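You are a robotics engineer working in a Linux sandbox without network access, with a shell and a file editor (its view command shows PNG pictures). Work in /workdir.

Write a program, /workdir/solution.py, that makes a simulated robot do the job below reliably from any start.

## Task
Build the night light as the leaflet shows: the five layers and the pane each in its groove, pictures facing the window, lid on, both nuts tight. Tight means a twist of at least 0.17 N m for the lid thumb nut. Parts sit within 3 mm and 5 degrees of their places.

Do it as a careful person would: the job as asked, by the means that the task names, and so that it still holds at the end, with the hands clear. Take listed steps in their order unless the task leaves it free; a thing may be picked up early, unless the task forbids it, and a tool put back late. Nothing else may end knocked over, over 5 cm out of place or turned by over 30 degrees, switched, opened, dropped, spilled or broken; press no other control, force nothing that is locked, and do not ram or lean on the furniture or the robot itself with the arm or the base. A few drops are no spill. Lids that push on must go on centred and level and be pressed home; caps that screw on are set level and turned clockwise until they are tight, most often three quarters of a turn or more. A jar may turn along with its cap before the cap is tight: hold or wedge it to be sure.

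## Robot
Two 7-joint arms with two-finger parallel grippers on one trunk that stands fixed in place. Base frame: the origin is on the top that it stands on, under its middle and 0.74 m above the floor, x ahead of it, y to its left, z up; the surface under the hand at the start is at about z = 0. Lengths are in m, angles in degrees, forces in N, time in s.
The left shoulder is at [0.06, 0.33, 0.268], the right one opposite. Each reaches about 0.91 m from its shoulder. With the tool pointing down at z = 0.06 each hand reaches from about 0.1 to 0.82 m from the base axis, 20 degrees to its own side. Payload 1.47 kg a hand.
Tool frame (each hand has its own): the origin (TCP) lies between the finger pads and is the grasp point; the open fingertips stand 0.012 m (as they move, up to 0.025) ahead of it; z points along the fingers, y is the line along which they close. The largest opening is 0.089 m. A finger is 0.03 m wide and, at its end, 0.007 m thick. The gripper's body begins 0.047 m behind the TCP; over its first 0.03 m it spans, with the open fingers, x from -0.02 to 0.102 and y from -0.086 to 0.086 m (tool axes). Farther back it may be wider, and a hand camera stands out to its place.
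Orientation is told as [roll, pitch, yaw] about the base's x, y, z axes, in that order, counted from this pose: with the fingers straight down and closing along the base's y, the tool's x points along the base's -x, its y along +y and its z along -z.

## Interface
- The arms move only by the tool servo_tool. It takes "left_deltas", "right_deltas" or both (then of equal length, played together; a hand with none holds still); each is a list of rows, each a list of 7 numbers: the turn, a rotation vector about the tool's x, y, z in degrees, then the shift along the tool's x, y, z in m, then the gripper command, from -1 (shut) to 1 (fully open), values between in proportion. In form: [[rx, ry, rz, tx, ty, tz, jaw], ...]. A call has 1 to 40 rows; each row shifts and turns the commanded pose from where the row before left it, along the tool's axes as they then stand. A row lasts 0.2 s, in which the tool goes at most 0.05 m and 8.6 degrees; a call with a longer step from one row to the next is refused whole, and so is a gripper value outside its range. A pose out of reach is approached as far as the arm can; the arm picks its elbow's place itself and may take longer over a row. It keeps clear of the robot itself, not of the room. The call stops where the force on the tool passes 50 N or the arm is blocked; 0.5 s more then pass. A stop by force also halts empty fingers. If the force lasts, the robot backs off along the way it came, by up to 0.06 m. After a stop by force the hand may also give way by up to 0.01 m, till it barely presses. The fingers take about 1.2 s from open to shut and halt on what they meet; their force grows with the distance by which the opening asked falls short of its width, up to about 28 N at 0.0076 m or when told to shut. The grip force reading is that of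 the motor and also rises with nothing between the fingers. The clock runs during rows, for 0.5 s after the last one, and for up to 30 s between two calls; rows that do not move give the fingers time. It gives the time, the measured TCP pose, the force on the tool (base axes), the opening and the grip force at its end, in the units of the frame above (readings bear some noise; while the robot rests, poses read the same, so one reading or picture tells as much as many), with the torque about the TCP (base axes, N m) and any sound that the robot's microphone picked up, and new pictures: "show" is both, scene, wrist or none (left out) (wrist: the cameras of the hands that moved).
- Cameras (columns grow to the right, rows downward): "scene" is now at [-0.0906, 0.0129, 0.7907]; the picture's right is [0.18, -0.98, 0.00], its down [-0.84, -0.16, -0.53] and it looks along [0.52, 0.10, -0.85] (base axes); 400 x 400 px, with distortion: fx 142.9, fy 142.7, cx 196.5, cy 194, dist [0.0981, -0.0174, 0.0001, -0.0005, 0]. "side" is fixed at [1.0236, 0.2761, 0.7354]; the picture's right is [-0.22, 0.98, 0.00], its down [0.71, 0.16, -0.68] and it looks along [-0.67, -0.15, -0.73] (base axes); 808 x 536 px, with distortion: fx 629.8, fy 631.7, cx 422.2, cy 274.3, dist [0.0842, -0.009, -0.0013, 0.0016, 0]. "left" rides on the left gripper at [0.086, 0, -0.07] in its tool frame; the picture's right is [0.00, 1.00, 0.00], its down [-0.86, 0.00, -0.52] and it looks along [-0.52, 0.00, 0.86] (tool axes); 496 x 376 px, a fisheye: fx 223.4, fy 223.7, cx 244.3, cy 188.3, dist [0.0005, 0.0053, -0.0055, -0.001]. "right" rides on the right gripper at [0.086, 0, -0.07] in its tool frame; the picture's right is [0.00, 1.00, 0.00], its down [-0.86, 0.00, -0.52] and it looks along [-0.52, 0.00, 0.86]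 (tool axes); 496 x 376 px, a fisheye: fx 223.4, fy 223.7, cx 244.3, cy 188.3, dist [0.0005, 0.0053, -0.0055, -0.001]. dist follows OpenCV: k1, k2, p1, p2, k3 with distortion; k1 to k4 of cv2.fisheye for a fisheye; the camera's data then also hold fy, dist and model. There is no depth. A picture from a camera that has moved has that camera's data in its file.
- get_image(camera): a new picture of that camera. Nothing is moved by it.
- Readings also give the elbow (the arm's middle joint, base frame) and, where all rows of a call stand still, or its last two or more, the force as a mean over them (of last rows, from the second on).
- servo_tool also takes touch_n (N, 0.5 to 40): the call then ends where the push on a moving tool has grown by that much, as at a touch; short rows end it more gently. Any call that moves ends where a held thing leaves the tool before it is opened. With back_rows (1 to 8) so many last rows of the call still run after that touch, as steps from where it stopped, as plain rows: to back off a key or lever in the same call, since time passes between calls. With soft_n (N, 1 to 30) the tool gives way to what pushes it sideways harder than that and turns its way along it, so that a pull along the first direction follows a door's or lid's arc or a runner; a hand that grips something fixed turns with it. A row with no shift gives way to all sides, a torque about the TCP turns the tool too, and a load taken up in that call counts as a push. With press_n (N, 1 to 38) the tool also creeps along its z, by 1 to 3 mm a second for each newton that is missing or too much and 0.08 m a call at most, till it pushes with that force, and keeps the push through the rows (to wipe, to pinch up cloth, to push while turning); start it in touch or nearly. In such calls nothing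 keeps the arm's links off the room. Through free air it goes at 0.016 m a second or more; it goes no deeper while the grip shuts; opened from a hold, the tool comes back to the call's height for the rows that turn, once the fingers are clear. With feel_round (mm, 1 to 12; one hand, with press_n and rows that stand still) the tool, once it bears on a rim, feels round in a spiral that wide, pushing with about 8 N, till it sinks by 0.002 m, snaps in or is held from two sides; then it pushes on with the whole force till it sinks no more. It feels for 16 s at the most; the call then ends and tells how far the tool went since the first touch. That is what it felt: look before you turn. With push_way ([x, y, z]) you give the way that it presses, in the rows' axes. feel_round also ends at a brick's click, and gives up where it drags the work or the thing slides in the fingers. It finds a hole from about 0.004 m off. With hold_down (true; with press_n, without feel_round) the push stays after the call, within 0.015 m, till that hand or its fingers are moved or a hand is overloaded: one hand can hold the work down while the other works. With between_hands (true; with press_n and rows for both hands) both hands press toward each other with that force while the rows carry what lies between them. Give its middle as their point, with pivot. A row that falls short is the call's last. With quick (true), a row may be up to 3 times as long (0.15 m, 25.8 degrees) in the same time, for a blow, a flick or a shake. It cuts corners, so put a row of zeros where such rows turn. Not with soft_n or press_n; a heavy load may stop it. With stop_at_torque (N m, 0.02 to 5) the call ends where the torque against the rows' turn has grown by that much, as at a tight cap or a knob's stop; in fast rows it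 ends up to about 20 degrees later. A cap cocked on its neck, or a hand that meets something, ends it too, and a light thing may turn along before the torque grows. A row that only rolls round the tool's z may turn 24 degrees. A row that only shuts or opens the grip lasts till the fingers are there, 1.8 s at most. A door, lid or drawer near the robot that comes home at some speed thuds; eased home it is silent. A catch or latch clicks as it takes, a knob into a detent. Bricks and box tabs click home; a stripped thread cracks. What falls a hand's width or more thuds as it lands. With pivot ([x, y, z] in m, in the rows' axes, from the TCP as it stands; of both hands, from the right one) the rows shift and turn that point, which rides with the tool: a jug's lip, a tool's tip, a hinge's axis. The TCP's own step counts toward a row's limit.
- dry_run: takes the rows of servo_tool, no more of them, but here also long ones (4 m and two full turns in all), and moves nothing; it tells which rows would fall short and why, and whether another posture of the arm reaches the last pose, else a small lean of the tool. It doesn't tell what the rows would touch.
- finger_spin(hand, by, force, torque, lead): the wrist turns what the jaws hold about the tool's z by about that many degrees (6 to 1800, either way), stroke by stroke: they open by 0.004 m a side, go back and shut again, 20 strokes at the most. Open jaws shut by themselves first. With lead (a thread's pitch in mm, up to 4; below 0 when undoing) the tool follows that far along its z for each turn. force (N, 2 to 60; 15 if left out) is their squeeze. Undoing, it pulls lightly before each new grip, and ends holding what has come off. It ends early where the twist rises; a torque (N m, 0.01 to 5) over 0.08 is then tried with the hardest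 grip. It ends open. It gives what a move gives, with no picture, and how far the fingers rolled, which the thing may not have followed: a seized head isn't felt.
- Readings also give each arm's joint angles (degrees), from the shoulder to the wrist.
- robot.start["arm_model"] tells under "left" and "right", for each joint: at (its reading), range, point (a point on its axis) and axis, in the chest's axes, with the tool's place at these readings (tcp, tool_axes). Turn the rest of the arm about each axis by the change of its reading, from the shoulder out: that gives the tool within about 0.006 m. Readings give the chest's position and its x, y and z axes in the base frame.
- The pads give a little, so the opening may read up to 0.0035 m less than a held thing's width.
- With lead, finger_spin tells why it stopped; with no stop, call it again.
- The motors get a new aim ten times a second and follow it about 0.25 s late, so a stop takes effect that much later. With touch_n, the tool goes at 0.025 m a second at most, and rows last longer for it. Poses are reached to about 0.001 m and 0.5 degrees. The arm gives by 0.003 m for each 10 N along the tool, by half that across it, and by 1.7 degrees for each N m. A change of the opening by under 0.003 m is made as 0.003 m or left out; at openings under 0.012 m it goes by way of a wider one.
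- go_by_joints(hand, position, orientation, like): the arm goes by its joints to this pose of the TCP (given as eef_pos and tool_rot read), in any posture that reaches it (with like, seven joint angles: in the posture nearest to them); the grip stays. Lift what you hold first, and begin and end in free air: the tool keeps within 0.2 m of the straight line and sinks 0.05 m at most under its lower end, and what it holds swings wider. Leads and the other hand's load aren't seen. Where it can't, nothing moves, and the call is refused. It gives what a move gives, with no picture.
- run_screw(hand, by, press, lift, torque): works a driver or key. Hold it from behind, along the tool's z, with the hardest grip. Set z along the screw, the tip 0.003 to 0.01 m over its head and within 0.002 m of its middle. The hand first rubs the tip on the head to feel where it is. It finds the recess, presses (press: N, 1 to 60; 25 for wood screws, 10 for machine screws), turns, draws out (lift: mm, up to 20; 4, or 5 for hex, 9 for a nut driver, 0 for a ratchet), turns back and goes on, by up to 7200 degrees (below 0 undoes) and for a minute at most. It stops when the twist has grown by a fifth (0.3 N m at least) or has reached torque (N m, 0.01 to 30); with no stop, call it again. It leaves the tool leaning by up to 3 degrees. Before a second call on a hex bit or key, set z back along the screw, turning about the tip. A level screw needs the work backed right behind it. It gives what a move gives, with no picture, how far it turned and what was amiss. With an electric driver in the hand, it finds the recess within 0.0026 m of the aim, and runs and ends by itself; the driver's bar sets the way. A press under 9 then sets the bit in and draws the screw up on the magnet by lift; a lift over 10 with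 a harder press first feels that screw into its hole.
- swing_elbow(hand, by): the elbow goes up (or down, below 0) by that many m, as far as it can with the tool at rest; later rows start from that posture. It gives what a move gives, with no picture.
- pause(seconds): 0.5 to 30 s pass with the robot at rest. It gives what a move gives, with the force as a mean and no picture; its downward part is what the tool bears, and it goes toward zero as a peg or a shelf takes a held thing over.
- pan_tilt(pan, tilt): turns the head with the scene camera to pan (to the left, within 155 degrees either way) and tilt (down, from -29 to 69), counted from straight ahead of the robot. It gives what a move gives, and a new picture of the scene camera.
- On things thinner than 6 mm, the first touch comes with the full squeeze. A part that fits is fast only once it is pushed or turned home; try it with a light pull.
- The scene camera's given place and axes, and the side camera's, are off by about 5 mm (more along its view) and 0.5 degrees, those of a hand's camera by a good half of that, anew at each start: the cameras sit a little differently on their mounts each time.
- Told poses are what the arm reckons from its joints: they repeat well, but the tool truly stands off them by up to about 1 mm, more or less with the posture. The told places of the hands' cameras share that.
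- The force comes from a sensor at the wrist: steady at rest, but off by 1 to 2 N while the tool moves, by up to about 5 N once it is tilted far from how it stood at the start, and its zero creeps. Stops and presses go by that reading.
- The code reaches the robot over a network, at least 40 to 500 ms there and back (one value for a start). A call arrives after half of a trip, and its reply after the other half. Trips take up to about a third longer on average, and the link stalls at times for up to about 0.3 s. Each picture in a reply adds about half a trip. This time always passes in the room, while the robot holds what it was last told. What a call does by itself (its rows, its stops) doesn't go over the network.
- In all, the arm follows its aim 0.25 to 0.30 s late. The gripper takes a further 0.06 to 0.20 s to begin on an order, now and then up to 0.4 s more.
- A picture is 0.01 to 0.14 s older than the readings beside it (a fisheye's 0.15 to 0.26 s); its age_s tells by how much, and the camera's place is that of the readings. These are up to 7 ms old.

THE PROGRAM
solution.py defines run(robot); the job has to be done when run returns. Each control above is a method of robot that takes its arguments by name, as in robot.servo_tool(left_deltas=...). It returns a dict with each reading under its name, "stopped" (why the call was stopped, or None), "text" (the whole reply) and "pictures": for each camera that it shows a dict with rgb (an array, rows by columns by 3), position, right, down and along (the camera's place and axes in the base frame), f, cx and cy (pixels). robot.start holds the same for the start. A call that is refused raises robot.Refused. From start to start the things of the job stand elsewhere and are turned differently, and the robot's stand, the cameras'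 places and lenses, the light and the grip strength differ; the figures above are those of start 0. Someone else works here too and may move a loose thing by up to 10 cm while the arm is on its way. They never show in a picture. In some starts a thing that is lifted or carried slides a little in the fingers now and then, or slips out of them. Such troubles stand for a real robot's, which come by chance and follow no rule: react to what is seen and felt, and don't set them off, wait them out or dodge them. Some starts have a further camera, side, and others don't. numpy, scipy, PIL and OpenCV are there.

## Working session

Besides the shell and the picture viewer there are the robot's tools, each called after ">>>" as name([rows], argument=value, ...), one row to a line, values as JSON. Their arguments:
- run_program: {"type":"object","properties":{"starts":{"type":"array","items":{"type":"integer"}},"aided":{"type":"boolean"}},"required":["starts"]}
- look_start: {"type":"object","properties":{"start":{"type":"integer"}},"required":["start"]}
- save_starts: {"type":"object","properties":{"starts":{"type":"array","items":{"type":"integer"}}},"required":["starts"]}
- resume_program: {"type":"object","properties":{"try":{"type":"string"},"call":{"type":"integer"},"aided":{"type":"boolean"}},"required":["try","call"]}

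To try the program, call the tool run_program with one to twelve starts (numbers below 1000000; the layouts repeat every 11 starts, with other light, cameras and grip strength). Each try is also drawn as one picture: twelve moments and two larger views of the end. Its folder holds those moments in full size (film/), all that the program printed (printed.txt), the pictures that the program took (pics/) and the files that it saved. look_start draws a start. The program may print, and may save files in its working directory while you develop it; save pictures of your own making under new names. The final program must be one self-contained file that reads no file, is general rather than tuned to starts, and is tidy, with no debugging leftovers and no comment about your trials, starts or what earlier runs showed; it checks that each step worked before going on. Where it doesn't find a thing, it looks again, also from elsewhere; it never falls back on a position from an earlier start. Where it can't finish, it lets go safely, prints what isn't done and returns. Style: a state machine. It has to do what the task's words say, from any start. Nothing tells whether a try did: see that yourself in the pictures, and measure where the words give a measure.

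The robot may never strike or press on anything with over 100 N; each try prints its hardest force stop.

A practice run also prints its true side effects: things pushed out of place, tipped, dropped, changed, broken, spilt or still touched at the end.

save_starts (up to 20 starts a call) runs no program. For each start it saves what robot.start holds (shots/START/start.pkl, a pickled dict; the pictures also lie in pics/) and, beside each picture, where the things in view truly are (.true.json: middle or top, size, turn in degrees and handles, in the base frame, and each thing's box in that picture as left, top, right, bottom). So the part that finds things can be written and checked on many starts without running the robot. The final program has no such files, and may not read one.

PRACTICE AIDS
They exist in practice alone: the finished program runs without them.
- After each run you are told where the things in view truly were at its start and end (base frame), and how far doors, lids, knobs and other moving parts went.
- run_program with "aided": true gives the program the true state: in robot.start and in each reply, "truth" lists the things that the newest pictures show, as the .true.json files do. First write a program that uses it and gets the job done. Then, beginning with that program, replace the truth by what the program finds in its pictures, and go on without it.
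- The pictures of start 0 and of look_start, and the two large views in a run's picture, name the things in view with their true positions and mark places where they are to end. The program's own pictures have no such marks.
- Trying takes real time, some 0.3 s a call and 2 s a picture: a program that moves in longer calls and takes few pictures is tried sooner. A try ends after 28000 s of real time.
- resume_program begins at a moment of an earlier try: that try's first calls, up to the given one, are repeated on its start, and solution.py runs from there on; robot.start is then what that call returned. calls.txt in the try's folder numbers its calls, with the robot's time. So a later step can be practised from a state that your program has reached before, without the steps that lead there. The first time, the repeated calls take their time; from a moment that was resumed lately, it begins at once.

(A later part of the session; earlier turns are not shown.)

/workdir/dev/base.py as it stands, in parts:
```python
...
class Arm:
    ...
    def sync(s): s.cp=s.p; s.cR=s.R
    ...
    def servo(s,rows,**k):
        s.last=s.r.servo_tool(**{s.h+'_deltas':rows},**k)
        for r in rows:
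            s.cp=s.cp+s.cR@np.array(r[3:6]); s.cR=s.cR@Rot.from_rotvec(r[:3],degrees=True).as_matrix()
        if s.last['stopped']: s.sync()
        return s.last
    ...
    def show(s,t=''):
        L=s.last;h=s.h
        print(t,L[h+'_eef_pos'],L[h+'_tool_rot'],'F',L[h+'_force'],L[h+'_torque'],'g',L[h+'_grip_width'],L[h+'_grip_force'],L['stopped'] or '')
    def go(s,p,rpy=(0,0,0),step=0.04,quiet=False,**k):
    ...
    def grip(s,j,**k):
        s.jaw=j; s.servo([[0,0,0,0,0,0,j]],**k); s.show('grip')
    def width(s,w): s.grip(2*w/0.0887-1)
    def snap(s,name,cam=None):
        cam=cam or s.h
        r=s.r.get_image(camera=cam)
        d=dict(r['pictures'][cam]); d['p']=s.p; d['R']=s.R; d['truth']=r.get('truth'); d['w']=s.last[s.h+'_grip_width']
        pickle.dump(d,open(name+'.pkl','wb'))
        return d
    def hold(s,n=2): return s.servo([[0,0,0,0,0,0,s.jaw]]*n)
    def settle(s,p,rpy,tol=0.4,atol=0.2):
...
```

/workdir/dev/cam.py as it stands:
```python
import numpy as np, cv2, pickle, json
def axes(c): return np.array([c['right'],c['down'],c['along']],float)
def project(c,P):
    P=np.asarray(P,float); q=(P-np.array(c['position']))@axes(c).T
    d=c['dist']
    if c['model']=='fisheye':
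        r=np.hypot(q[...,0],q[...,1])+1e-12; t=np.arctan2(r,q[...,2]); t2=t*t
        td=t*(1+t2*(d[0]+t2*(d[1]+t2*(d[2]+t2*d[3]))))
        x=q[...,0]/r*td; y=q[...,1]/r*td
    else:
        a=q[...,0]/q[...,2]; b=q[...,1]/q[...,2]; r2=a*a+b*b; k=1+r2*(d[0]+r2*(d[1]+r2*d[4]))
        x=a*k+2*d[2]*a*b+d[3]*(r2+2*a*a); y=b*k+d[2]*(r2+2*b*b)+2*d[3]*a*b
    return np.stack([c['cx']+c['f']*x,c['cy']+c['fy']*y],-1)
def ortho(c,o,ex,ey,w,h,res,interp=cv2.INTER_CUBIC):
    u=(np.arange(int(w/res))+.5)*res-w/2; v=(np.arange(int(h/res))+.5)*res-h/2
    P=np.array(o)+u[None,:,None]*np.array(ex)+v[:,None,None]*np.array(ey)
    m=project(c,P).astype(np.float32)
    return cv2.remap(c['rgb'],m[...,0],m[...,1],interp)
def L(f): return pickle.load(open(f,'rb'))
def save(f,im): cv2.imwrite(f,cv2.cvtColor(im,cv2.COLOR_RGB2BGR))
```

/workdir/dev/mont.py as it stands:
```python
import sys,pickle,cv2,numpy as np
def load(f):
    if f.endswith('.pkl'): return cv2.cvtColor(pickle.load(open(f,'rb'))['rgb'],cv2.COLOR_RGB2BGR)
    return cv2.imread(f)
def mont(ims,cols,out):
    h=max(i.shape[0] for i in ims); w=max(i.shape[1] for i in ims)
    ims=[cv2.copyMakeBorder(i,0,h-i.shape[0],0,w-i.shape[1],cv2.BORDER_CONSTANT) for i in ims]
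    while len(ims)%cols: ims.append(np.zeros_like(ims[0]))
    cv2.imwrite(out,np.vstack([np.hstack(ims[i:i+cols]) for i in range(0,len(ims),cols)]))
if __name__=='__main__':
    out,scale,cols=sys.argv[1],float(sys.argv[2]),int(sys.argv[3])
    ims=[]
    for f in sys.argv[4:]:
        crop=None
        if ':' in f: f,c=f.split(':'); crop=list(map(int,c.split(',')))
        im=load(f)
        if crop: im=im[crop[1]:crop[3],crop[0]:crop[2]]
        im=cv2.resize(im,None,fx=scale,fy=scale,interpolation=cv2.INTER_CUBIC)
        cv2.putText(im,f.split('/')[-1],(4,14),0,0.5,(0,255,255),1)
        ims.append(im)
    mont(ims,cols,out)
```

View /workdir/v1.png

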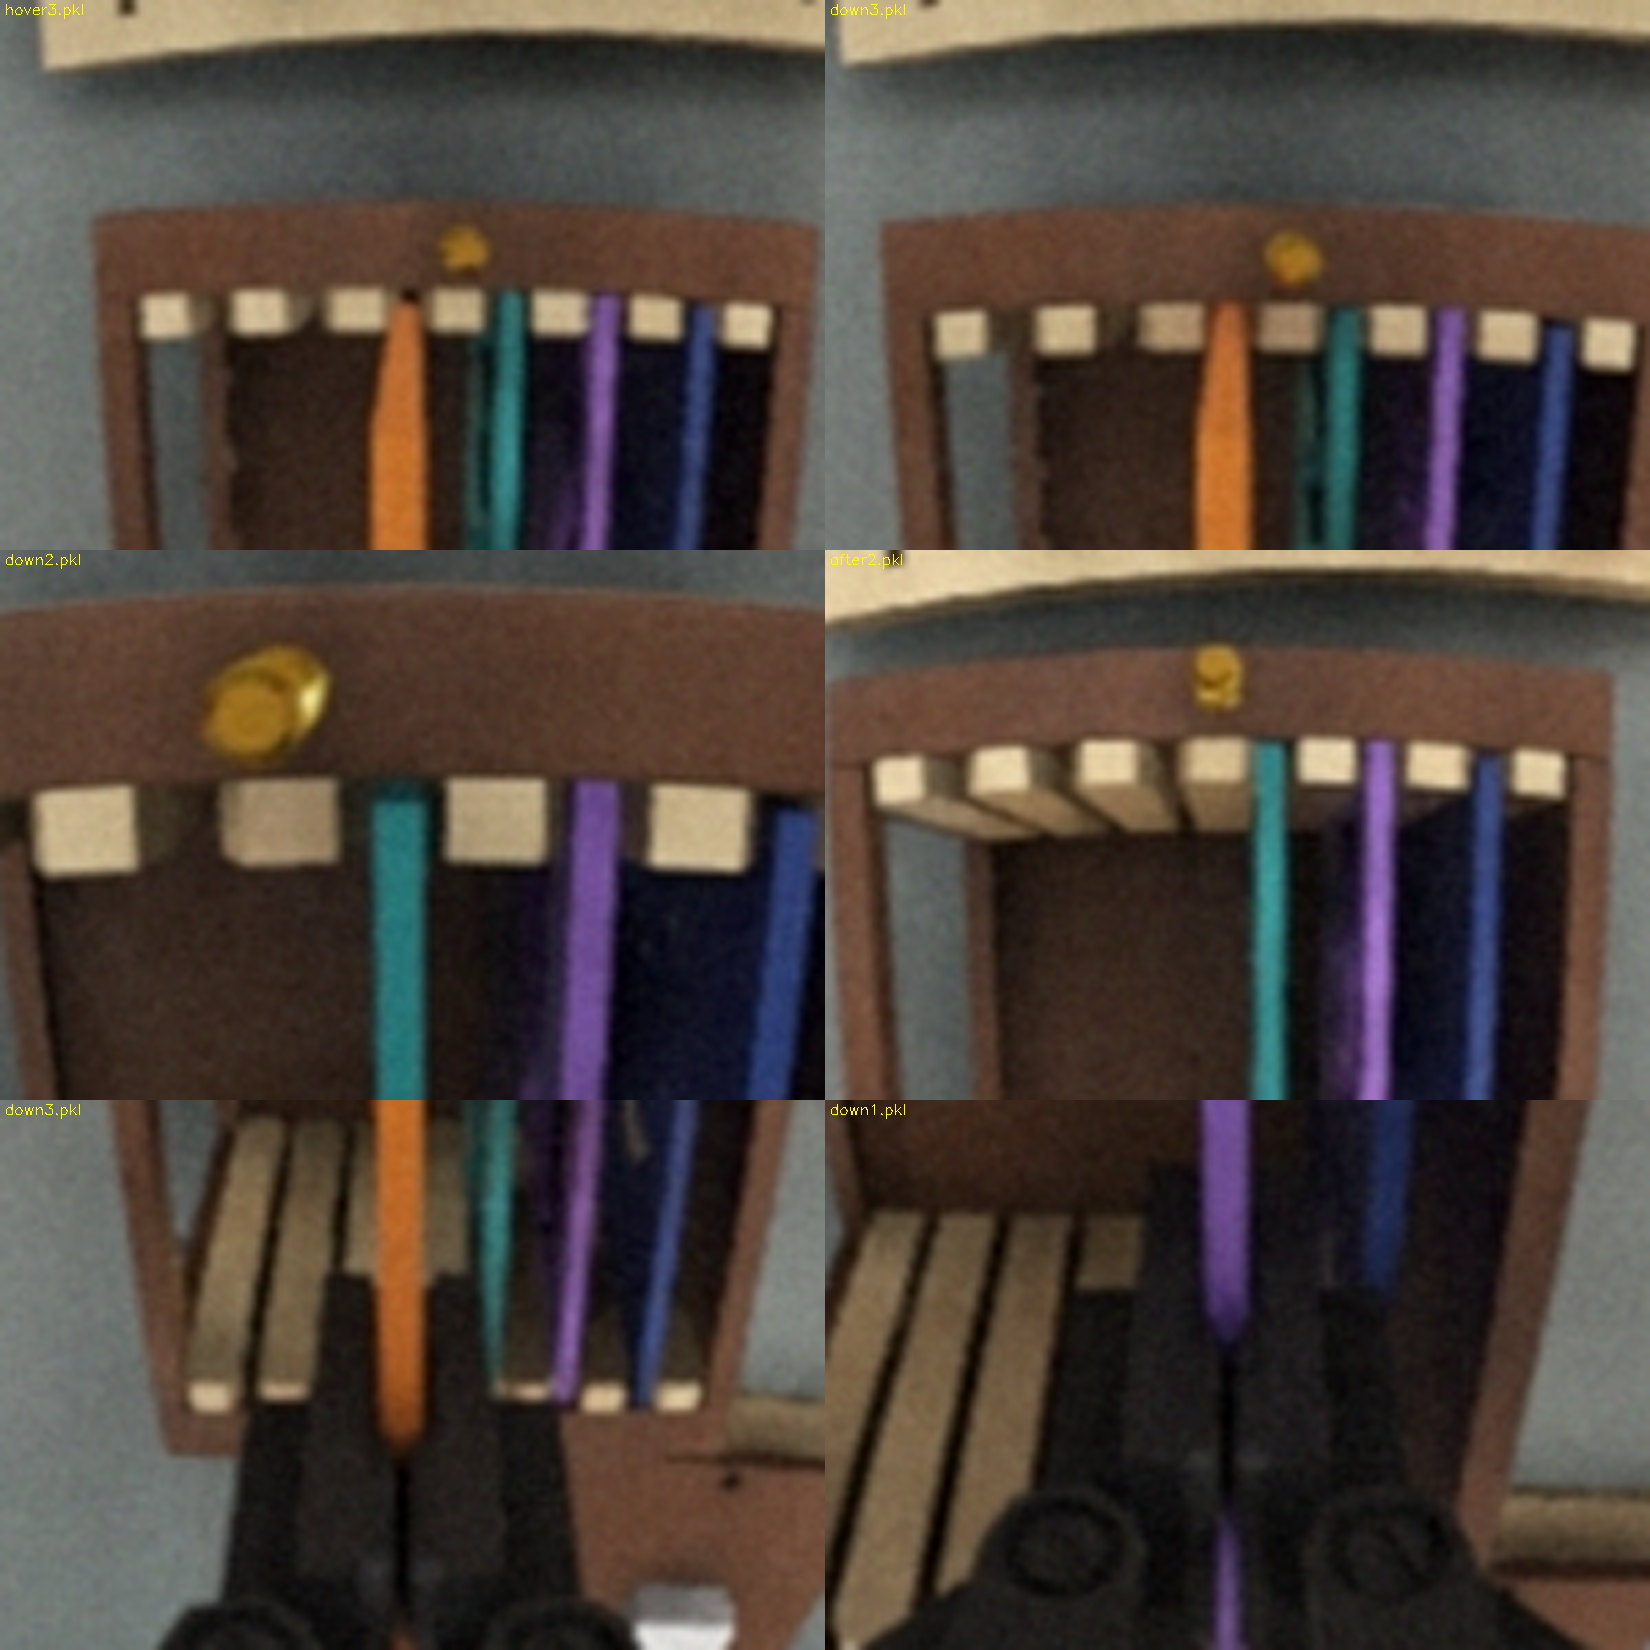

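```bash
cd /workdir; cat > dev/e7.py <<'E'
def run(robot):
    a=Arm(robot); a.jaw=-1
    cy=-2.65; g=np.array([0.4579,0.1533]); rpy=(0,0,180+cy)
    Z=[0,0,0,0,0,0,-1]
    a.hold(4); a.show('start')
    for dx in (0,-0.001,-0.002):
        a.go([*g,0.22],rpy,quiet=True); a.settle([g[0]+dx,g[1],0.22],rpy); a.hold(4); a.show('free')
        a.go([g[0]+dx,g[1],0.20],rpy,step=0.002,touch_n=3)
        if not a.last['stopped']: break
        a.servo([Z]*8,press_n=4,hold_down=True); a.sync(); a.show('press'); a.last=robot.pause(seconds=1); a.show('pause')
    else: return
    a.go([g[0]+dx,g[1],0.10],rpy,step=0.005,touch_n=4)
    a.width(0.008)
    a.go([*a.cp[:2],0.16],rpy); a.grip(-1)
    for name,p in (('plate',[0.4579,0.157]),('rim back',[0.4576,0.09]),('rim front',[0.46,0.199]),('endwall',[0.552,0.11]),('table',[0.46,0.3])):
        a.go([*p,0.17],rpy,quiet=True)
        a.go([*p,0.12 if name!='table' else 0.04],rpy,step=0.005,touch_n=3,quiet=True)
        if name=='table': a.go([*p,0.01],rpy,step=0.002,touch_n=3,quiet=True)
        a.show(name); a.servo([Z]*8,press_n=3); a.sync(); a.show(' pressed')
        a.go([*p,0.17],rpy,quiet=True)
    a.grip(1)
    a.go([0.44,0.3,0.15],(-50,0,180)); a.hold(); a.snap('obl')
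E
cat dev/base.py dev/e7.py > solution.py; tail -3 runs/007_start0/calls.txt
```

```text
75 125.6 s get_image
76 127.5 s servo_tool
77 127.5 s get_image
```

>>> resume_program(try="007_start0", call=76)

```text
start 0: the program ran to its end; ended at 209 s after 45 calls; force stops 0; side effects: none; picture: runs/008_start0/film.png
truly, at the start (base frame, m): night light case middle [0.457, 0.146, 0.066], turned 177.0 degrees; sky layer middle [0.67, 0.134, 0.054], turned -180.0 degrees; mountain layer middle [0.67, 0.02, 0.054], turned -180.0 degrees; forest layer middle [0.67, 0.21, 0.054], turned -180.0 degrees; cottage layer middle [0.67, 0.058, 0.054], turned -180.0 degrees; meadow layer middle [0.67, 0.172, 0.054], turned -180.0 degrees; night light pane middle [0.67, 0.096, 0.054], turned -180.0 degrees; lamp lid middle [0.184, 0.079, 0.03], turned 168.0 degrees; lid thumb nut middle [0.246, 0.178, 0.013], turned 78.0 degrees; lid thumb nut middle [0.168, 0.195, 0.013], turned 78.0 degrees; night light leaflet middle [0.458, -0.155, 0.133], turned 172.0 degrees; lamp lid board middle [0.193, 0.123, 0.008], turned 168.0 degrees
truly, at the end (base frame, m): night light case middle [0.457, 0.146, 0.066], turned 177.0 degrees; sky layer middle [0.455, 0.108, 0.062], turned 177.0 degrees; mountain layer middle [0.457, 0.124, 0.062], turned 177.0 degrees; forest layer middle [0.457, 0.138, 0.062], turned 177.0 degrees; cottage layer middle [0.458, 0.154, 0.062], turned 177.0 degrees; meadow layer middle [0.67, 0.172, 0.054], turned -180.0 degrees; night light pane middle [0.67, 0.096, 0.054], turned -180.0 degrees; lamp lid middle [0.184, 0.079, 0.03], turned 168.0 degrees; lid thumb nut middle [0.246, 0.178, 0.013], turned 78.0 degrees;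 lid thumb nut middle [0.168, 0.195, 0.013], turned 78.0 degrees; night light leaflet middle [0.458, -0.155, 0.133], turned 172.0 degrees; layer rack middle [0.67, 0.115, 0.008], turned -180.0 degrees; lamp lid board middle [0.193, 0.123, 0.008], turned 168.0 degrees
y as much as was asked; the commanded pose now lies on the row's line, as far along as the tool got
grip [0.4575, 0.1528, 0.1279] [-0.1, -0.1, 177.3] F [0.6, 1.6, 1.0] [-0.17, 0.04, 0.01] g 0.0079 0.1 
go [0.4574 0.1527 0.16  ] [  0.    0.  177.4] -> [0.4571, 0.1532, 0.1602] [0.4, 0.1, 177.8] F [0.5, 0.7, -0.7] [-0.11, 0.07, 0.0] g 0.0079 0.0 
grip [0.4572, 0.1531, 0.1602] [0.4, 0.1, 177.8] F [0.4, 1.0, -0.4] [-0.15, 0.07, 0.0] g 0.0 22.7 
plate [0.4577, 0.1573, 0.1351] [0.4, 0.1, 177.7] F [0.0, 0.6, 0.9] [-0.09, 0.02, 0.01] g 0.0 22.6 stopped in row 10 (left hand): the force on the tool changed by as much as was asked; the commanded pose now lies on the row's line, as far along as the tool got
 pressed [0.4577, 0.1572, 0.1348] [0.4, 0.1, 177.8] F [-0.7, 1.1, 2.9] [-0.12, 0.04, 0.0] g 0.0 22.8 
rim back [0.4573, 0.09, 0.1361] [-0.1, -0.1, 177.3] F [0.0, 1.0, 0.5] [-0.09, 0.04, 0.0] g 0.0 23.1 stopped in row 9 (left hand): the force on the tool changed by as much as was asked; the commanded pose now lies on the row's line, as far along as the tool got
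 pressed [0.4574, 0.09, 0.1361] [-0.1, 0.0, 177.3] F [-0.6, 1.6, 2.0] [-0.12, 0.03, 0.0] g 0.0 22.0 
rim front [0.4608, 0.1988, 0.136] [-0.1, 0.0, 177.3] F [0.6, 0.8, 0.4] [-0.11, 0.05, 0.0] g 0.0 22.5 stopped in row 10 (left hand): the force on the tool changed by as much as was asked; the commanded pose now lies on the row's line, as far along as the tool got
 pressed [0.4608, 0.199, 0.1359] [-0.1, 0.0, 177.3] F [-0.6, 0.8, 2.7] [-0.12, 0.05, -0.01] g 0.0 22.4 
endwall [0.5511, 0.1109, 0.1358] [-0.1, -0.1, 177.2] F [-0.3, 1.4, 0.8] [-0.17, 0.06, 0.0] g 0.0 22.8 stopped in row 10 (left hand): the force on the tool changed by as much as was asked; the commanded pose now lies on the row's line, as far along as the tool got
 pressed [0.5512, 0.1108, 0.1358] [-0.1, -0.1, 177.2] F [-0.5, 1.6, 2.2] [-0.18, 0.07, -0.01] g 0.0 22.5 
table [0.4599, 0.2986, 0.0242] [0.1, 0.1, 177.4] F [0.2, 0.7, 0.2] [-0.09, 0.08, 0.0] g 0.0 23.1 stopped in row 9 (left hand): the force on the tool changed by as much as was asked; the commanded pose now lies on the row's line, as far along as the tool got
 pressed [0.4599, 0.2986, 0.0241] [0.1, 0.1, 177.4] F [-1.9, 0.8, 4.8] [-0.09, 0.12, 0.01] g 0.0 22.8 
grip [0.46, 0.3007, 0.1685] [0.1, 0.1, 177.4] F [0.5, 0.9, -0.5] [-0.13, 0.08, 0.0] g 0.0887 0.0 
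go [0.44 0.3  0.15] [-50   0 180] -> [0.4406, 0.3001, 0.1487] [-49.9, 0.0, -179.9] F [0.7, 0.5, -0.2] [-0.09, 0.05, 0.09] g 0.0887 0.0
```

```bash
cd /workdir; R=$(ls -d runs/008*); cut -c1-170 $R/printed.txt
```

```text
start [0.4584, 0.1534, 0.2094] [0.0, 0.0, 177.5] F [-0.2, 0.7, 0.6] [-0.13, 0.02, -0.01] g 0.0029 24.7 
settled 2 [-0.12  0.08  0.3   0.1  -0.1  -0.05] [0.4578, 0.1534, 0.2203] [-0.1, 0.1, 177.3] F [0.3, 0.6, -0.4] [-0.09, 0.04, 0.0] g 0.0029 24.4 
free [0.4578, 0.1534, 0.2203] [-0.1, 0.1, 177.3] F [0.2, 0.5, -0.3] [-0.07, 0.03, 0.0] g 0.0029 25.0 
go [0.4579 0.1533 0.2   ] [  0.    0.  177.4] -> [0.4579, 0.1534, 0.2086] [-0.1, 0.1, 177.3] F [0.1, 0.4, -0.8] [-0.05, 0.04, 0.01] g 0.0029 24.9 stopped in row 8 (left h
press [0.4577, 0.1532, 0.195] [-0.1, 0.1, 177.3] F [0.1, 0.8, -0.2] [-0.12, 0.02, 0.0] g 0.0029 24.5 
pause [0.4579, 0.1534, 0.1894] [-0.1, 0.1, 177.3] F [0.0, 0.7, -0.1] [-0.11, 0.08, 0.0] g 0.0029 24.4 
settled 3 [ 0.28  0.08 -0.2   0.1  -0.   -0.05] [0.4572, 0.1534, 0.2198] [-0.1, 0.0, 177.3] F [0.5, 0.7, -0.1] [-0.11, 0.08, 0.0] g 0.0029 24.8 
free [0.4571, 0.1533, 0.2199] [-0.1, 0.0, 177.3] F [0.6, 0.8, -0.2] [-0.12, 0.09, 0.0] g 0.0029 24.3 
go [0.4569 0.1533 0.2   ] [  0.    0.  177.4] -> [0.4573, 0.1532, 0.1997] [-0.1, -0.1, 177.3] F [0.1, 1.0, -0.3] [-0.14, 0.02, 0.0] g 0.0029 24.7 
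go [0.4569 0.1533 0.1   ] [  0.    0.  177.4] -> [0.4574, 0.1527, 0.1275] [-0.1, -0.1, 177.2] F [-0.4, 1.4, 0.9] [-0.15, 0.06, 0.0] g 0.0029 24.8 stopped in row 17 (left 
grip [0.4575, 0.1528, 0.1279] [-0.1, -0.1, 177.3] F [0.6, 1.6, 1.0] [-0.17, 0.04, 0.01] g 0.0079 0.1 
go [0.4574 0.1527 0.16  ] [  0.    0.  177.4] -> [0.4571, 0.1532, 0.1602] [0.4, 0.1, 177.8] F [0.5, 0.7, -0.7] [-0.11, 0.07, 0.0] g 0.0079 0.0 
grip [0.4572, 0.1531, 0.1602] [0.4, 0.1, 177.8] F [0.4, 1.0, -0.4] [-0.15, 0.07, 0.0] g 0.0 22.7 
plate [0.4577, 0.1573, 0.1351] [0.4, 0.1, 177.7] F [0.0, 0.6, 0.9] [-0.09, 0.02, 0.01] g 0.0 22.6 stopped in row 10 (left hand): the force on the tool changed by as much 
 pressed [0.4577, 0.1572, 0.1348] [0.4, 0.1, 177.8] F [-0.7, 1.1, 2.9] [-0.12, 0.04, 0.0] g 0.0 22.8 
rim back [0.4573, 0.09, 0.1361] [-0.1, -0.1, 177.3] F [0.0, 1.0, 0.5] [-0.09, 0.04, 0.0] g 0.0 23.1 stopped in row 9 (left hand): the force on the tool changed by as much
 pressed [0.4574, 0.09, 0.1361] [-0.1, 0.0, 177.3] F [-0.6, 1.6, 2.0] [-0.12, 0.03, 0.0] g 0.0 22.0 
rim front [0.4608, 0.1988, 0.136] [-0.1, 0.0, 177.3] F [0.6, 0.8, 0.4] [-0.11, 0.05, 0.0] g 0.0 22.5 stopped in row 10 (left hand): the force on the tool changed by as mu
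 pressed [0.4608, 0.199, 0.1359] [-0.1, 0.0, 177.3] F [-0.6, 0.8, 2.7] [-0.12, 0.05, -0.01] g 0.0 22.4 
endwall [0.5511, 0.1109, 0.1358] [-0.1, -0.1, 177.2] F [-0.3, 1.4, 0.8] [-0.17, 0.06, 0.0] g 0.0 22.8 stopped in row 10 (left hand): the force on the tool changed by as m
 pressed [0.5512, 0.1108, 0.1358] [-0.1, -0.1, 177.2] F [-0.5, 1.6, 2.2] [-0.18, 0.07, -0.01] g 0.0 22.5 
table [0.4599, 0.2986, 0.0242] [0.1, 0.1, 177.4] F [0.2, 0.7, 0.2] [-0.09, 0.08, 0.0] g 0.0 23.1 stopped in row 9 (left hand): the force on the tool changed by as much as
 pressed [0.4599, 0.2986, 0.0241] [0.1, 0.1, 177.4] F [-1.9, 0.8, 4.8] [-0.09, 0.12, 0.01] g 0.0 22.8 
grip [0.46, 0.3007, 0.1685] [0.1, 0.1, 177.4] F [0.5, 0.9, -0.5] [-0.13, 0.08, 0.0] g 0.0887 0.0 
go [0.44 0.3  0.15] [-50   0 180] -> [0.4406, 0.3001, 0.1487] [-49.9, 0.0, -179.9] F [0.7, 0.5, -0.2] [-0.09, 0.05, 0.09] g 0.0887 0.0 
```

```bash
cd /workdir; cat > dev/e8.py <<'E'
def run(robot):
    a=Arm(robot)
    C=np.array([0.4573,0.1458]); cy=-2.65; ey=np.array([-np.sin(np.radians(cy)),np.cos(np.radians(cy))])
    a.go([0.46,0.25,0.24],(0,0,180))
    for k,y in [(4,0.172),(5,0.096)]:
        a.jaw=2*0.02/0.0887-1
        a.go([0.65,y,0.2],(0,0,180),quiet=True)
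        a.settle([0.67,y,0.14],(0,0,180))
        if k==5: a.snap('rack%d_b'%k)
        a.go([0.67,y,0.103+0.025-0.018],(0,0,180),touch_n=5,quiet=True)
        a.grip(-1)
        a.go([0.67,y,0.14],(0,0,180),step=0.01,quiet=True)
        a.go([0.67,y,0.26],(0,0,180),quiet=True); a.snap('held%d'%k)
        g=C+ey*(k-2.5)*0.015
        a.go([*g,0.26],(0,0,180+cy),quiet=True)
        a.settle([*g,0.235],(0,0,180+cy)); a.snap('hover%d'%k)
        for i in range(3):
            a.go([*g,0.13],(0,0,180+cy),step=0.005,touch_n=5)
            if a.p[2]<0.135: break
        else: return
        a.width(0.008)
        a.go([*a.cp[:2],0.16],(0,0,180+cy),step=0.01,quiet=True)
        a.go([*(C-[0.04,0]),0.22],(0,0,180+cy),quiet=True)
    a.hold(); a.snap('full')
    a.jaw=2*0.06/0.0887-1
    a.go([0.3,0.1,0.22],(0,0,180)); a.go([0.16,0.085,0.15],(0,0,168)); a.hold(); a.snap('lid_a'); print(a.last['left_joint angles'])
    a.settle([0.184,0.079,0.08],(0,0,168)); a.snap('lid_b')
    a.go([0.184,0.079,0.049],(0,0,168),touch_n=5); print(a.last['left_joint angles'])
    a.grip(-1); a.snap('lid_c')
    a.go([0.184,0.079,0.07],(0,0,168),step=0.005)
    a.go([0.184,0.079,0.2],(0,0,168)); a.hold(); a.snap('lid_d')
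    a.go([*C,0.2],(0,0,180+cy)); a.hold(); a.snap('lid_e')
    a.settle([*C,0.175],(0,0,180+cy)); a.snap('lid_f')
E
cat dev/base.py dev/e8.py > solution.py; tail -2 runs/008_start0/calls.txt
```

```text
120 208.6 s servo_tool
121 208.7 s get_image
```

>>> resume_program(try="008_start0", call=121)

```text
start 0: the program ran to its end; ended at 299 s after 65 calls; force stops 0; side effects: light lid is still touched; picture: runs/009_start0/film.png
truly, at the start (base frame, m): night light case middle [0.457, 0.146, 0.066], turned 177.0 degrees; sky layer middle [0.67, 0.134, 0.054], turned -180.0 degrees; mountain layer middle [0.67, 0.02, 0.054], turned -180.0 degrees; forest layer middle [0.67, 0.21, 0.054], turned -180.0 degrees; cottage layer middle [0.67, 0.058, 0.054], turned -180.0 degrees; meadow layer middle [0.67, 0.172, 0.054], turned -180.0 degrees; night light pane middle [0.67, 0.096, 0.054], turned -180.0 degrees; lamp lid middle [0.184, 0.079, 0.03], turned 168.0 degrees; lid thumb nut middle [0.246, 0.178, 0.013], turned 78.0 degrees; lid thumb nut middle [0.168, 0.195, 0.013], turned 78.0 degrees; night light leaflet middle [0.458, -0.155, 0.133], turned 172.0 degrees; lamp lid board middle [0.193, 0.123, 0.008], turned 168.0 degrees
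truly, at the end (base frame, m): night light case middle [0.457, 0.146, 0.066], turned 177.0 degrees; sky layer middle [0.455, 0.108, 0.062], turned 177.0 degrees; mountain layer middle [0.457, 0.124, 0.062], turned 177.0 degrees; forest layer middle [0.457, 0.138, 0.062], turned 177.0 degrees; cottage layer middle [0.458, 0.154, 0.062], turned 177.0 degrees; meadow layer middle [0.655, 0.124, 0.018], turned 180.0 degrees; night light pane middle [0.458, 0.184, 0.062], turned 178.0 degrees; lamp lid middle [0.456, 0.147, 0.157], turned 177.0 degrees; lid thumb nut middle [0.246, 0.178, 0.013], turned 78.0 degrees; lid thumb nut middle [0.168, 0.195, 0.013], turned 78.0 degrees; layer rack middle [0.67, 0.115, 0.008], turned -180.0 degrees; night light leaflet middle [0.458, -0.155, 0.133], turned 172.0 degrees; lamp lid board middle [0.193, 0.123, 0.008], turned 168.0 degrees
[0.6702, 0.1723, 0.1391] [-0.2, 0.1, -180.0] F [0.7, 0.9, -0.2] [-0.14, 0.11, 0.0] g 0.02 0.0 
grip [0.67, 0.1717, 0.1099] [-0.1, -0.1, 180.0] F [0.5, 0.7, -0.3] [-0.11, 0.08, 0.0] g 0.0029 25.0 
settled 6 [-0.06  0.21  0.1   0.1   0.1   0.15] [0.4583, 0.1685, 0.2351] [-0.1, -0.1, 177.5] F [0.3, 0.8, -0.4] [-0.12, 0.06, 0.0] g 0.0 22.5 
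go [0.4583 0.1683 0.13  ] [  0.    0.  177.4] -> [0.4588, 0.168, 0.1293] [-0.1, -0.1, 177.5] F [0.2, 0.7, 0.2] [-0.1, 0.03, 0.01] g 0.0 21.8 
grip [0.4589, 0.168, 0.1294] [-0.1, -0.1, 177.5] F [0.4, 0.8, 0.1] [-0.12, 0.06, 0.01] g 0.0079 0.0 
settled 0 [ 0.3  0.1 -0.  -0.1 -0.1  0.1] [0.6703, 0.0961, 0.14] [0.1, 0.1, -179.9] F [0.1, 0.9, -0.3] [-0.13, 0.03, 0.01] g 0.02 0.1 
grip [0.6702, 0.0958, 0.1106] [0.1, 0.1, -179.9] F [-0.1, 0.7, 0.3] [-0.11, 0.05, -0.01] g 0.0029 24.9 
settled 5 [-0.35  0.32  0.4   0.2  -0.11  0.15] [0.4587, 0.1836, 0.2354] [-0.2, 0.1, 177.5] F [0.0, 0.6, -0.6] [-0.09, 0.0, 0.0] g 0.0029 25.3 
go [0.459  0.1833 0.13  ] [  0.    0.  177.4] -> [0.4596, 0.1832, 0.1295] [0.3, 0.2, 177.5] F [0.3, 0.9, -0.4] [-0.13, 0.05, 0.0] g 0.0029 24.6 
grip [0.4594, 0.1832, 0.1295] [0.3, 0.2, 177.5] F [0.1, 1.0, 0.0] [-0.15, 0.02, 0.0] g 0.0079 0.0 
go [0.3  0.1  0.22] [  0   0 180] -> [0.2991, 0.1006, 0.2194] [0.4, 0.1, -179.9] F [0.3, 0.9, 0.0] [-0.13, 0.05, 0.0] g 0.0599 0.1 
go [0.16  0.085 0.15 ] [  0   0 168] -> [0.1595, 0.0855, 0.1487] [0.1, 0.1, 167.8] F [0.0, 0.6, -0.4] [-0.08, 0.01, 0.0] g 0.0599 0.2 
[40.7, -41.3, 27.7, 162.3, 21.5, 57.3, 38.1]
settled 3 [ 0.38  0.09 -0.1  -0.02 -0.1  -0.1 ] [0.1844, 0.0791, 0.0799] [0.0, 0.1, 167.9] F [0.2, 0.5, -0.3] [-0.06, 0.04, 0.0] g 0.0599 0.0 
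go [0.184 0.079 0.049] [  0   0 168] -> [0.1837, 0.079, 0.0487] [0.0, 0.1, 168.0] F [0.0, 1.1, 0.0] [-0.16, 0.0, 0.0] g 0.0599 0.1 
[34.1, -16.6, 34.6, 166.6, 19.7, 28.6, 38.1]
grip [0.1838, 0.0786, 0.0488] [0.0, 0.1, 168.0] F [0.2, 0.8, 0.6] [-0.21, 0.13, 0.04] g 0.034 27.7 
go [0.184 0.079 0.07 ] [  0   0 168] -> [0.1841, 0.0792, 0.0702] [0.0, 0.1, 168.0] F [0.3, 0.8, -1.5] [-0.12, 0.05, 0.0] g 0.034 28.2 
go [0.184 0.079 0.2  ] [  0   0 168] -> [0.1836, 0.0794, 0.1998] [0.0, 0.0, 167.9] F [0.2, 0.9, -1.5] [-0.13, 0.03, 0.0] g 0.034 27.7 
go [0.4573 0.1458 0.2   ] [  0.    0.  177.4] -> [0.4564, 0.1455, 0.1992] [-0.3, -0.1, 177.2] F [0.1, 0.6, -1.4] [-0.09, 0.02, 0.0] g 0.034 27.5 
settled 1 [-0.22  0.38 -0.   -0.2   0.11 -0.15] [0.4571, 0.1462, 0.175] [0.2, -0.1, 177.2] F [0.3, 0.6, -1.4] [-0.08, 0.04, 0.0] g 0.034 28.2
```

```bash
cd /workdir; R=$(ls -d runs/009*); python3 dev/mont.py v1.png 1.2 3 $R/hover5.pkl $R/full.pkl $R/lid_a.pkl $R/lid_c.pkl $R/lid_e.pkl $R/lid_f.pkl; tail -1 $R/calls.txt; grep -v "^settled\|^grip" $R/printed.txt | cut -c1-130 | head -8
```

```text
186 299.1 s get_image
go [0.46 0.25 0.24] [  0   0 180] -> [0.4606, 0.2501, 0.2397] [-0.1, 0.1, 180.0] F [0.2, 0.9, 0.0] [-0.12, 0.05, 0.0] g 0.0887 0.1
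go [0.4583 0.1683 0.13  ] [  0.    0.  177.4] -> [0.4588, 0.168, 0.1293] [-0.1, -0.1, 177.5] F [0.2, 0.7, 0.2] [-0.1, 0.03, 0.01] 
go [0.459  0.1833 0.13  ] [  0.    0.  177.4] -> [0.4596, 0.1832, 0.1295] [0.3, 0.2, 177.5] F [0.3, 0.9, -0.4] [-0.13, 0.05, 0.0] 
go [0.3  0.1  0.22] [  0   0 180] -> [0.2991, 0.1006, 0.2194] [0.4, 0.1, -179.9] F [0.3, 0.9, 0.0] [-0.13, 0.05, 0.0] g 0.0599 0.1
go [0.16  0.085 0.15 ] [  0   0 168] -> [0.1595, 0.0855, 0.1487] [0.1, 0.1, 167.8] F [0.0, 0.6, -0.4] [-0.08, 0.01, 0.0] g 0.0599 
[40.7, -41.3, 27.7, 162.3, 21.5, 57.3, 38.1]
go [0.184 0.079 0.049] [  0   0 168] -> [0.1837, 0.079, 0.0487] [0.0, 0.1, 168.0] F [0.0, 1.1, 0.0] [-0.16, 0.0, 0.0] g 0.0599 0.1
[34.1, -16.6, 34.6, 166.6, 19.7, 28.6, 38.1]
```

View /workdir/v1.png

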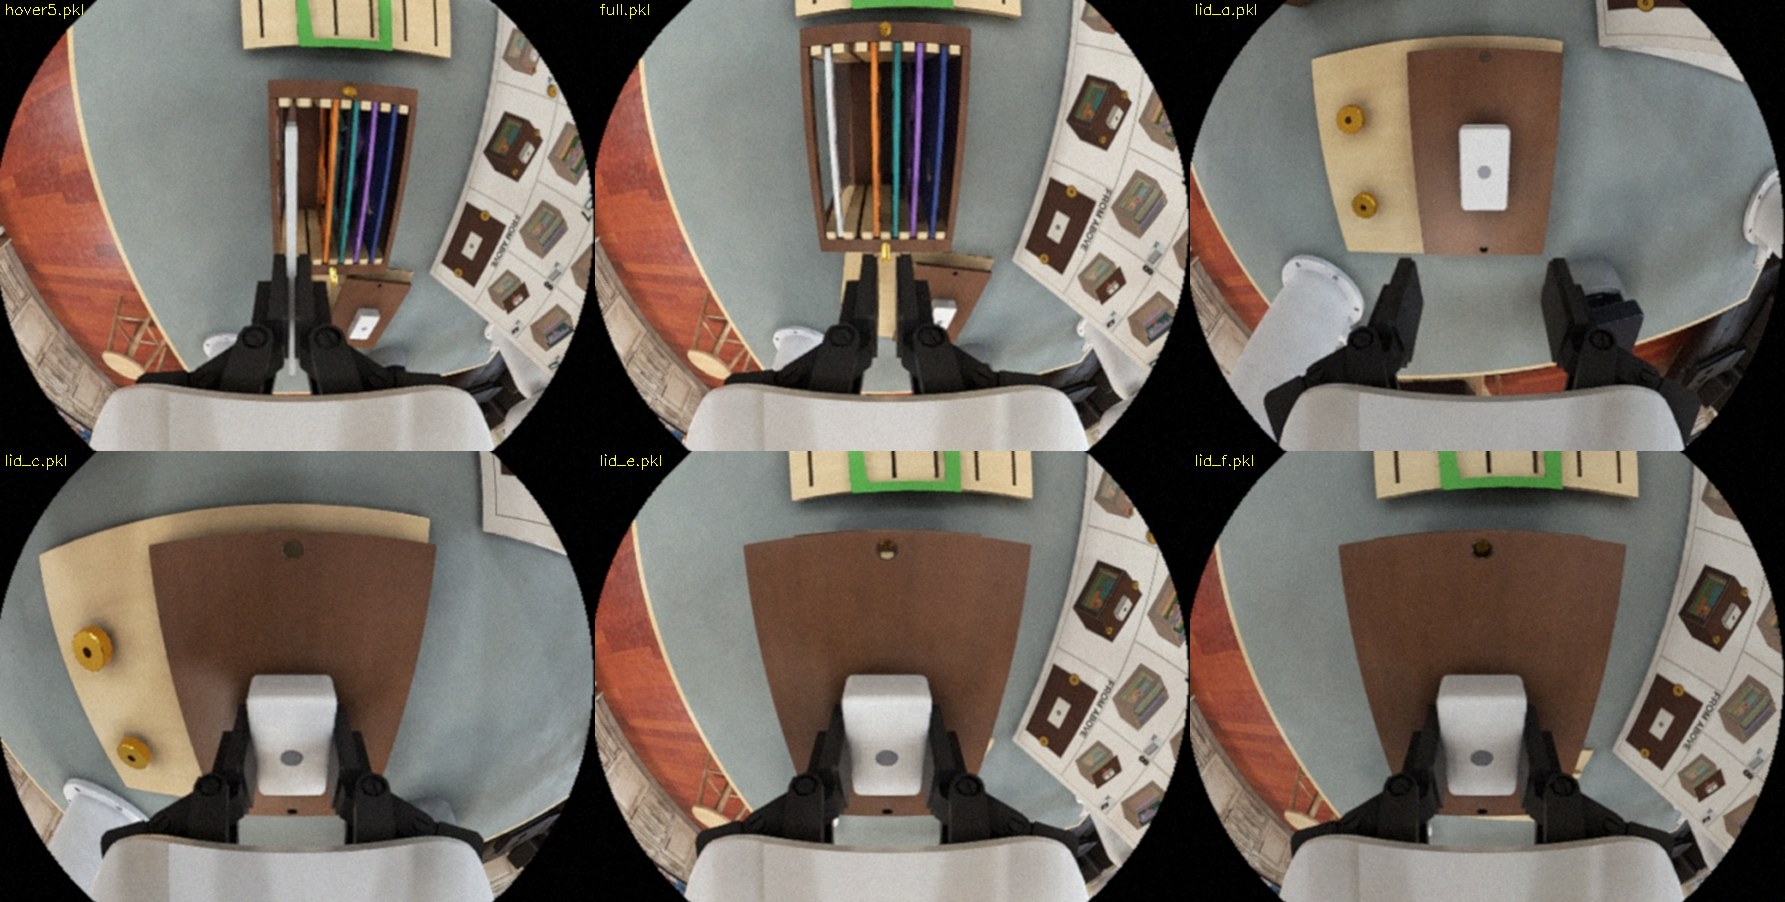

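```bash
cd /workdir; R=runs/009_start0; sed -n 122,140p $R/calls.txt; python3 - <<'E'
import sys; sys.path.insert(0,'dev')
from cam import *
v=L('runs/009_start0/held4.pkl'); print(v['p'],v['w'])
E
python3 dev/mont.py v1.png 1.6 2 $R/held4.pkl $R/rack5_b.pkl
```

```text
122 210.7 s servo_tool
123 212.5 s servo_tool
124 214.0 s servo_tool
125 215.8 s servo_tool
126 217.2 s servo_tool
127 218.4 s servo_tool
128 220.1 s servo_tool
129 220.1 s get_image
130 222.0 s servo_tool
131 223.2 s servo_tool
132 224.8 s servo_tool
133 226.4 s servo_tool
134 228.1 s servo_tool
135 229.7 s servo_tool
136 231.3 s servo_tool
137 232.9 s servo_tool
138 233.0 s get_image
139 238.1 s servo_tool
140 239.3 s servo_tool
[0.6705 0.1725 0.2602] 0.0
```

View /workdir/v1.png

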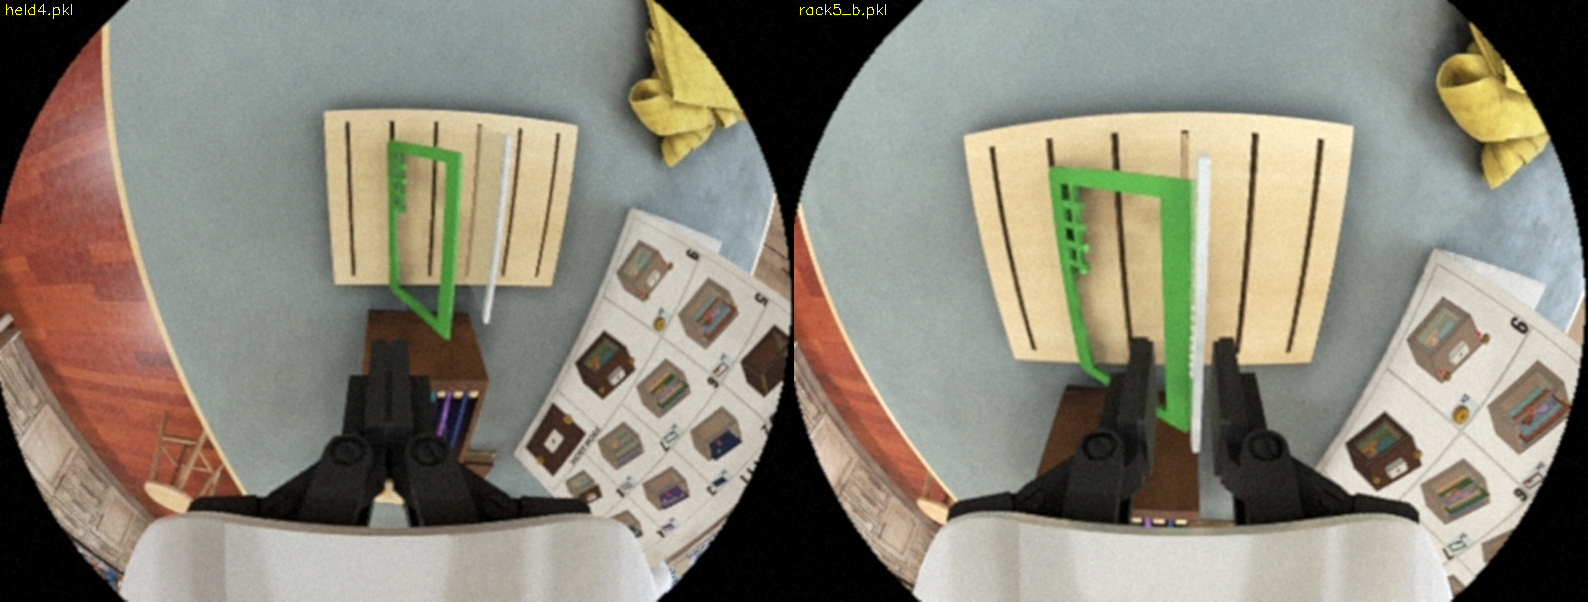

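```bash
cd /workdir; cat > dev/e9.py <<'E'
def run(robot):
    a=Arm(robot); a.jaw=-1
    C=np.array([0.4573,0.1458]); cy=-2.65; ex=np.array([np.cos(np.radians(cy)),np.sin(np.radians(cy))])
    rpy=(0,0,180+cy); P=C+[0.0005,-0.0005]
    a.settle([*P,0.17],rpy)
    a.go([*P,0.135],rpy,step=0.003,touch_n=4)
    if a.p[2]>0.15:
        a.servo([[0,0,0,0,0,0,-1]]*3,press_n=8,feel_round=3); print(a.last['text'].split('\n')[-1]); a.sync(); a.show('felt')
        a.go([*a.p[:2],0.135],rpy,step=0.003,touch_n=4)
    a.snap('lid_on'); a.width(0.05)
    a.go([*C,0.22],rpy); a.hold(); a.snap('lid_top')
    a.go([0.55,0.4,0.3],(0,0,180))
    b=Arm(robot,'right'); b.last=a.last; b.sync()
    b.jaw=2*0.05/0.0887-1
    b.go([0.45,0.05,0.36]); b.go([0.33,0.15,0.25]); print(b.last['right_joint angles'],b.last['right_elbow'])
    b.go([0.27,0.185,0.12]); b.hold(); b.snap('nuts_a'); print(b.last['right_joint angles'],b.last['right_elbow'])
    b.settle([0.168,0.195,0.07],(0,0,0)); b.snap('nuts_b'); print(b.last['right_joint angles'],b.last['right_elbow'])
    b.go([0.168,0.195,0.0325],(0,0,0),touch_n=4); b.snap('nuts_c'); b.snap('nuts_c_side','side')
    b.grip(-1); b.snap('nuts_d')
    b.go([0.168,0.195,0.2]); b.go([0.4,0.15,0.2]); b.go([0.5,0.146,0.2]); b.hold(); b.snap('studs')
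    S=C+ex*0.0815
    b.settle([*S,0.165],(0,0,0)); b.snap('stud_a')
    b.go([*S,0.13],(0,0,0),step=0.002,touch_n=3); b.snap('stud_b'); b.snap('stud_b_side','side')
E
cat dev/base.py dev/e9.py > solution.py
```

```text
(no output)
```

>>> resume_program(try="009_start0", call=186)

```text
start 0: the program ran to its end; ended at 336 s after 34 calls; force stops 0; side effects: light case is still touched; light nut1 is still touched; picture: runs/010_start0/film.png
truly, at the start (base frame, m): night light case middle [0.457, 0.146, 0.066], turned 177.0 degrees; sky layer middle [0.67, 0.134, 0.054], turned -180.0 degrees; mountain layer middle [0.67, 0.02, 0.054], turned -180.0 degrees; forest layer middle [0.67, 0.21, 0.054], turned -180.0 degrees; cottage layer middle [0.67, 0.058, 0.054], turned -180.0 degrees; meadow layer middle [0.67, 0.172, 0.054], turned -180.0 degrees; night light pane middle [0.67, 0.096, 0.054], turned -180.0 degrees; lamp lid middle [0.184, 0.079, 0.03], turned 168.0 degrees; lid thumb nut middle [0.246, 0.178, 0.013], turned 78.0 degrees; lid thumb nut middle [0.168, 0.195, 0.013], turned 78.0 degrees; night light leaflet middle [0.458, -0.155, 0.133], turned 172.0 degrees; lamp lid board middle [0.193, 0.123, 0.008], turned 168.0 degrees
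truly, at the end (base frame, m): night light case middle [0.64, 0.135, 0.066], turned 179.0 degrees; sky layer middle [0.639, 0.098, 0.061], turned 179.0 degrees; mountain layer middle [0.639, 0.113, 0.061], turned 179.0 degrees; forest layer middle [0.64, 0.127, 0.061], turned 179.0 degrees; cottage layer middle [0.64, 0.142, 0.061], turned 179.0 degrees; meadow layer middle [0.64, 0.157, 0.061], turned 179.0 degrees; night light pane middle [0.811, 0.088, 0.054], turned 179.0 degrees; lamp lid middle [0.184, 0.079, 0.03], turned 168.0 degrees; lid thumb nut middle [0.246, 0.178, 0.013], turned 78.0 degrees; lid thumb nut middle [0.54, 0.143, 0.118], turned 66.0 degrees; night light leaflet middle [0.458, -0.155, 0.133], turned 172.0 degrees; layer rack middle [0.813, 0.107, 0.008], turned 179.0 degrees; lamp lid board middle [0.193, 0.123, 0.008], turned 168.0 degrees; yellow t-shirt middle [0.846, -0.152, 0.023], its own corners (two of the hem, then the upper outer ends) [[0.935, -0.133, 0.002], [0.865, -0.074, 0.015], [0.791, -0.065, 0.011], [0.881, -0.254, 0.001]], the middle of its top edge [0.739, -0.12, 0.014], 24% lying open
settled 0 [-0.2   0.2  -0.5   0.1   0.1   0.05] [0.4576, 0.1455, 0.1695] [-0.1, -0.1, 177.4] F [0.6, 0.4, 0.0] [-0.05, 0.09, 0.01] g 0.0 21.1 
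go [0.4578 0.1453 0.135 ] [  0.    0.  177.4] -> [0.4582, 0.1456, 0.1346] [-0.1, -0.1, 177.4] F [-0.1, 0.6, -0.3] [-0.07, -0.02, 0.01] g 0.0 20.7 
grip [0.4585, 0.1458, 0.1345] [-0.1, 0.0, 177.5] F [-0.2, 0.8, -0.1] [-0.1, -0.03, 0.0] g 0.05 0.0 
go [0.4573 0.1458 0.22  ] [  0.    0.  177.4] -> [0.4575, 0.1462, 0.22] [0.0, 0.1, 177.5] F [0.2, 0.6, 0.0] [-0.08, 0.02, 0.0] g 0.05 0.1 
go [0.55 0.4  0.3 ] [  0   0 180] -> [0.5497, 0.4007, 0.3006] [-0.3, 0.1, -180.0] F [0.1, 0.9, 0.0] [-0.11, 0.02, 0.0] g 0.05 0.1 
go [0.45 0.05 0.36] [0 0 0] -> [0.4504, 0.0498, 0.3592] [-0.1, 0.0, 0.0] F [-0.1, 0.2, 0.1] [-0.05, -0.02, 0.01] g 0.05 0.1 
go [0.33 0.15 0.25] [0 0 0] -> [0.3294, 0.1498, 0.2501] [-0.1, -0.1, 0.0] F [-0.1, 0.7, 0.3] [-0.12, -0.01, 0.01] g 0.05 0.1 
[23.4, 19.6, 44.2, 94.2, -14.3, 72.2, -109.6] [0.1681, -0.2432, 0.531]
go [0.27  0.185 0.12 ] [0 0 0] -> [0.2698, 0.1852, 0.1194] [-0.1, 0.0, 0.0] F [-0.3, 0.4, 0.6] [-0.07, -0.03, 0.0] g 0.05 0.1 
[32.2, 29.3, 41.2, 104.2, -23.1, 55.2, -96.8] [0.1922, -0.2059, 0.5039]
settled 1 [-0.18  0.12  0.1  -0.1   0.1  -0.1 ] [0.1678, 0.1951, 0.0701] [-0.1, 0.1, -0.1] F [-0.1, 0.4, 0.3] [-0.08, -0.01, 0.0] g 0.05 0.1 
[41.3, 31.4, 40.7, 111.0, -27.2, 47.7, -83.2] [0.1781, -0.1811, 0.4971]
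go [0.168  0.195  0.0325] [0 0 0] -> [0.1678, 0.1949, 0.0319] [-0.1, 0.1, -0.1] F [-0.2, 0.5, 0.2] [-0.08, -0.03, 0.01] g 0.05 0.0 
grip [0.168, 0.1948, 0.0321] [-0.1, 0.1, -0.1] F [-0.2, 0.4, 0.2] [-0.09, -0.04, 0.01] g 0.0245 27.6 
go [0.168 0.195 0.2  ] [0 0 0] -> [0.1678, 0.1949, 0.1365] [0.1, 0.0, 0.0] F [-0.1, 0.3, -0.3] [-0.06, 0.0, 0.0] g 0.0245 27.7 
go [0.4  0.15 0.2 ] [0 0 0] -> [0.3999, 0.1495, 0.135] [0.1, 0.2, 0.0] F [-2.5, -0.3, -0.1] [-0.07, 0.01, -0.04] g 0.0232 28.1 
go [0.5   0.146 0.2  ] [0 0 0] -> [0.5003, 0.1457, 0.1352] [0.2, 0.1, -0.1] F [-1.8, 0.2, -0.3] [-0.11, 0.03, -0.04] g 0.0232 27.7 
settled 3 [ 0.3  -0.01 -3.8  -0.1  -0.1   0.1 ] [0.539, 0.142, 0.1612] [-0.1, -0.1, 0.1] F [-0.3, 0.6, -0.3] [-0.1, -0.05, 0.0] g 0.0232 27.5 
go [0.5387 0.142  0.13  ] [0 0 0] -> [0.5389, 0.1422, 0.1366] [-0.1, -0.1, 0.1] F [-0.1, 0.8, 0.7] [-0.11, -0.02, 0.01] g 0.0232 27.5 stopped in row 15 (right hand): the force on the tool changed by as much as was asked; the commanded pose now lies on the row's line, as far along as the tool got
```

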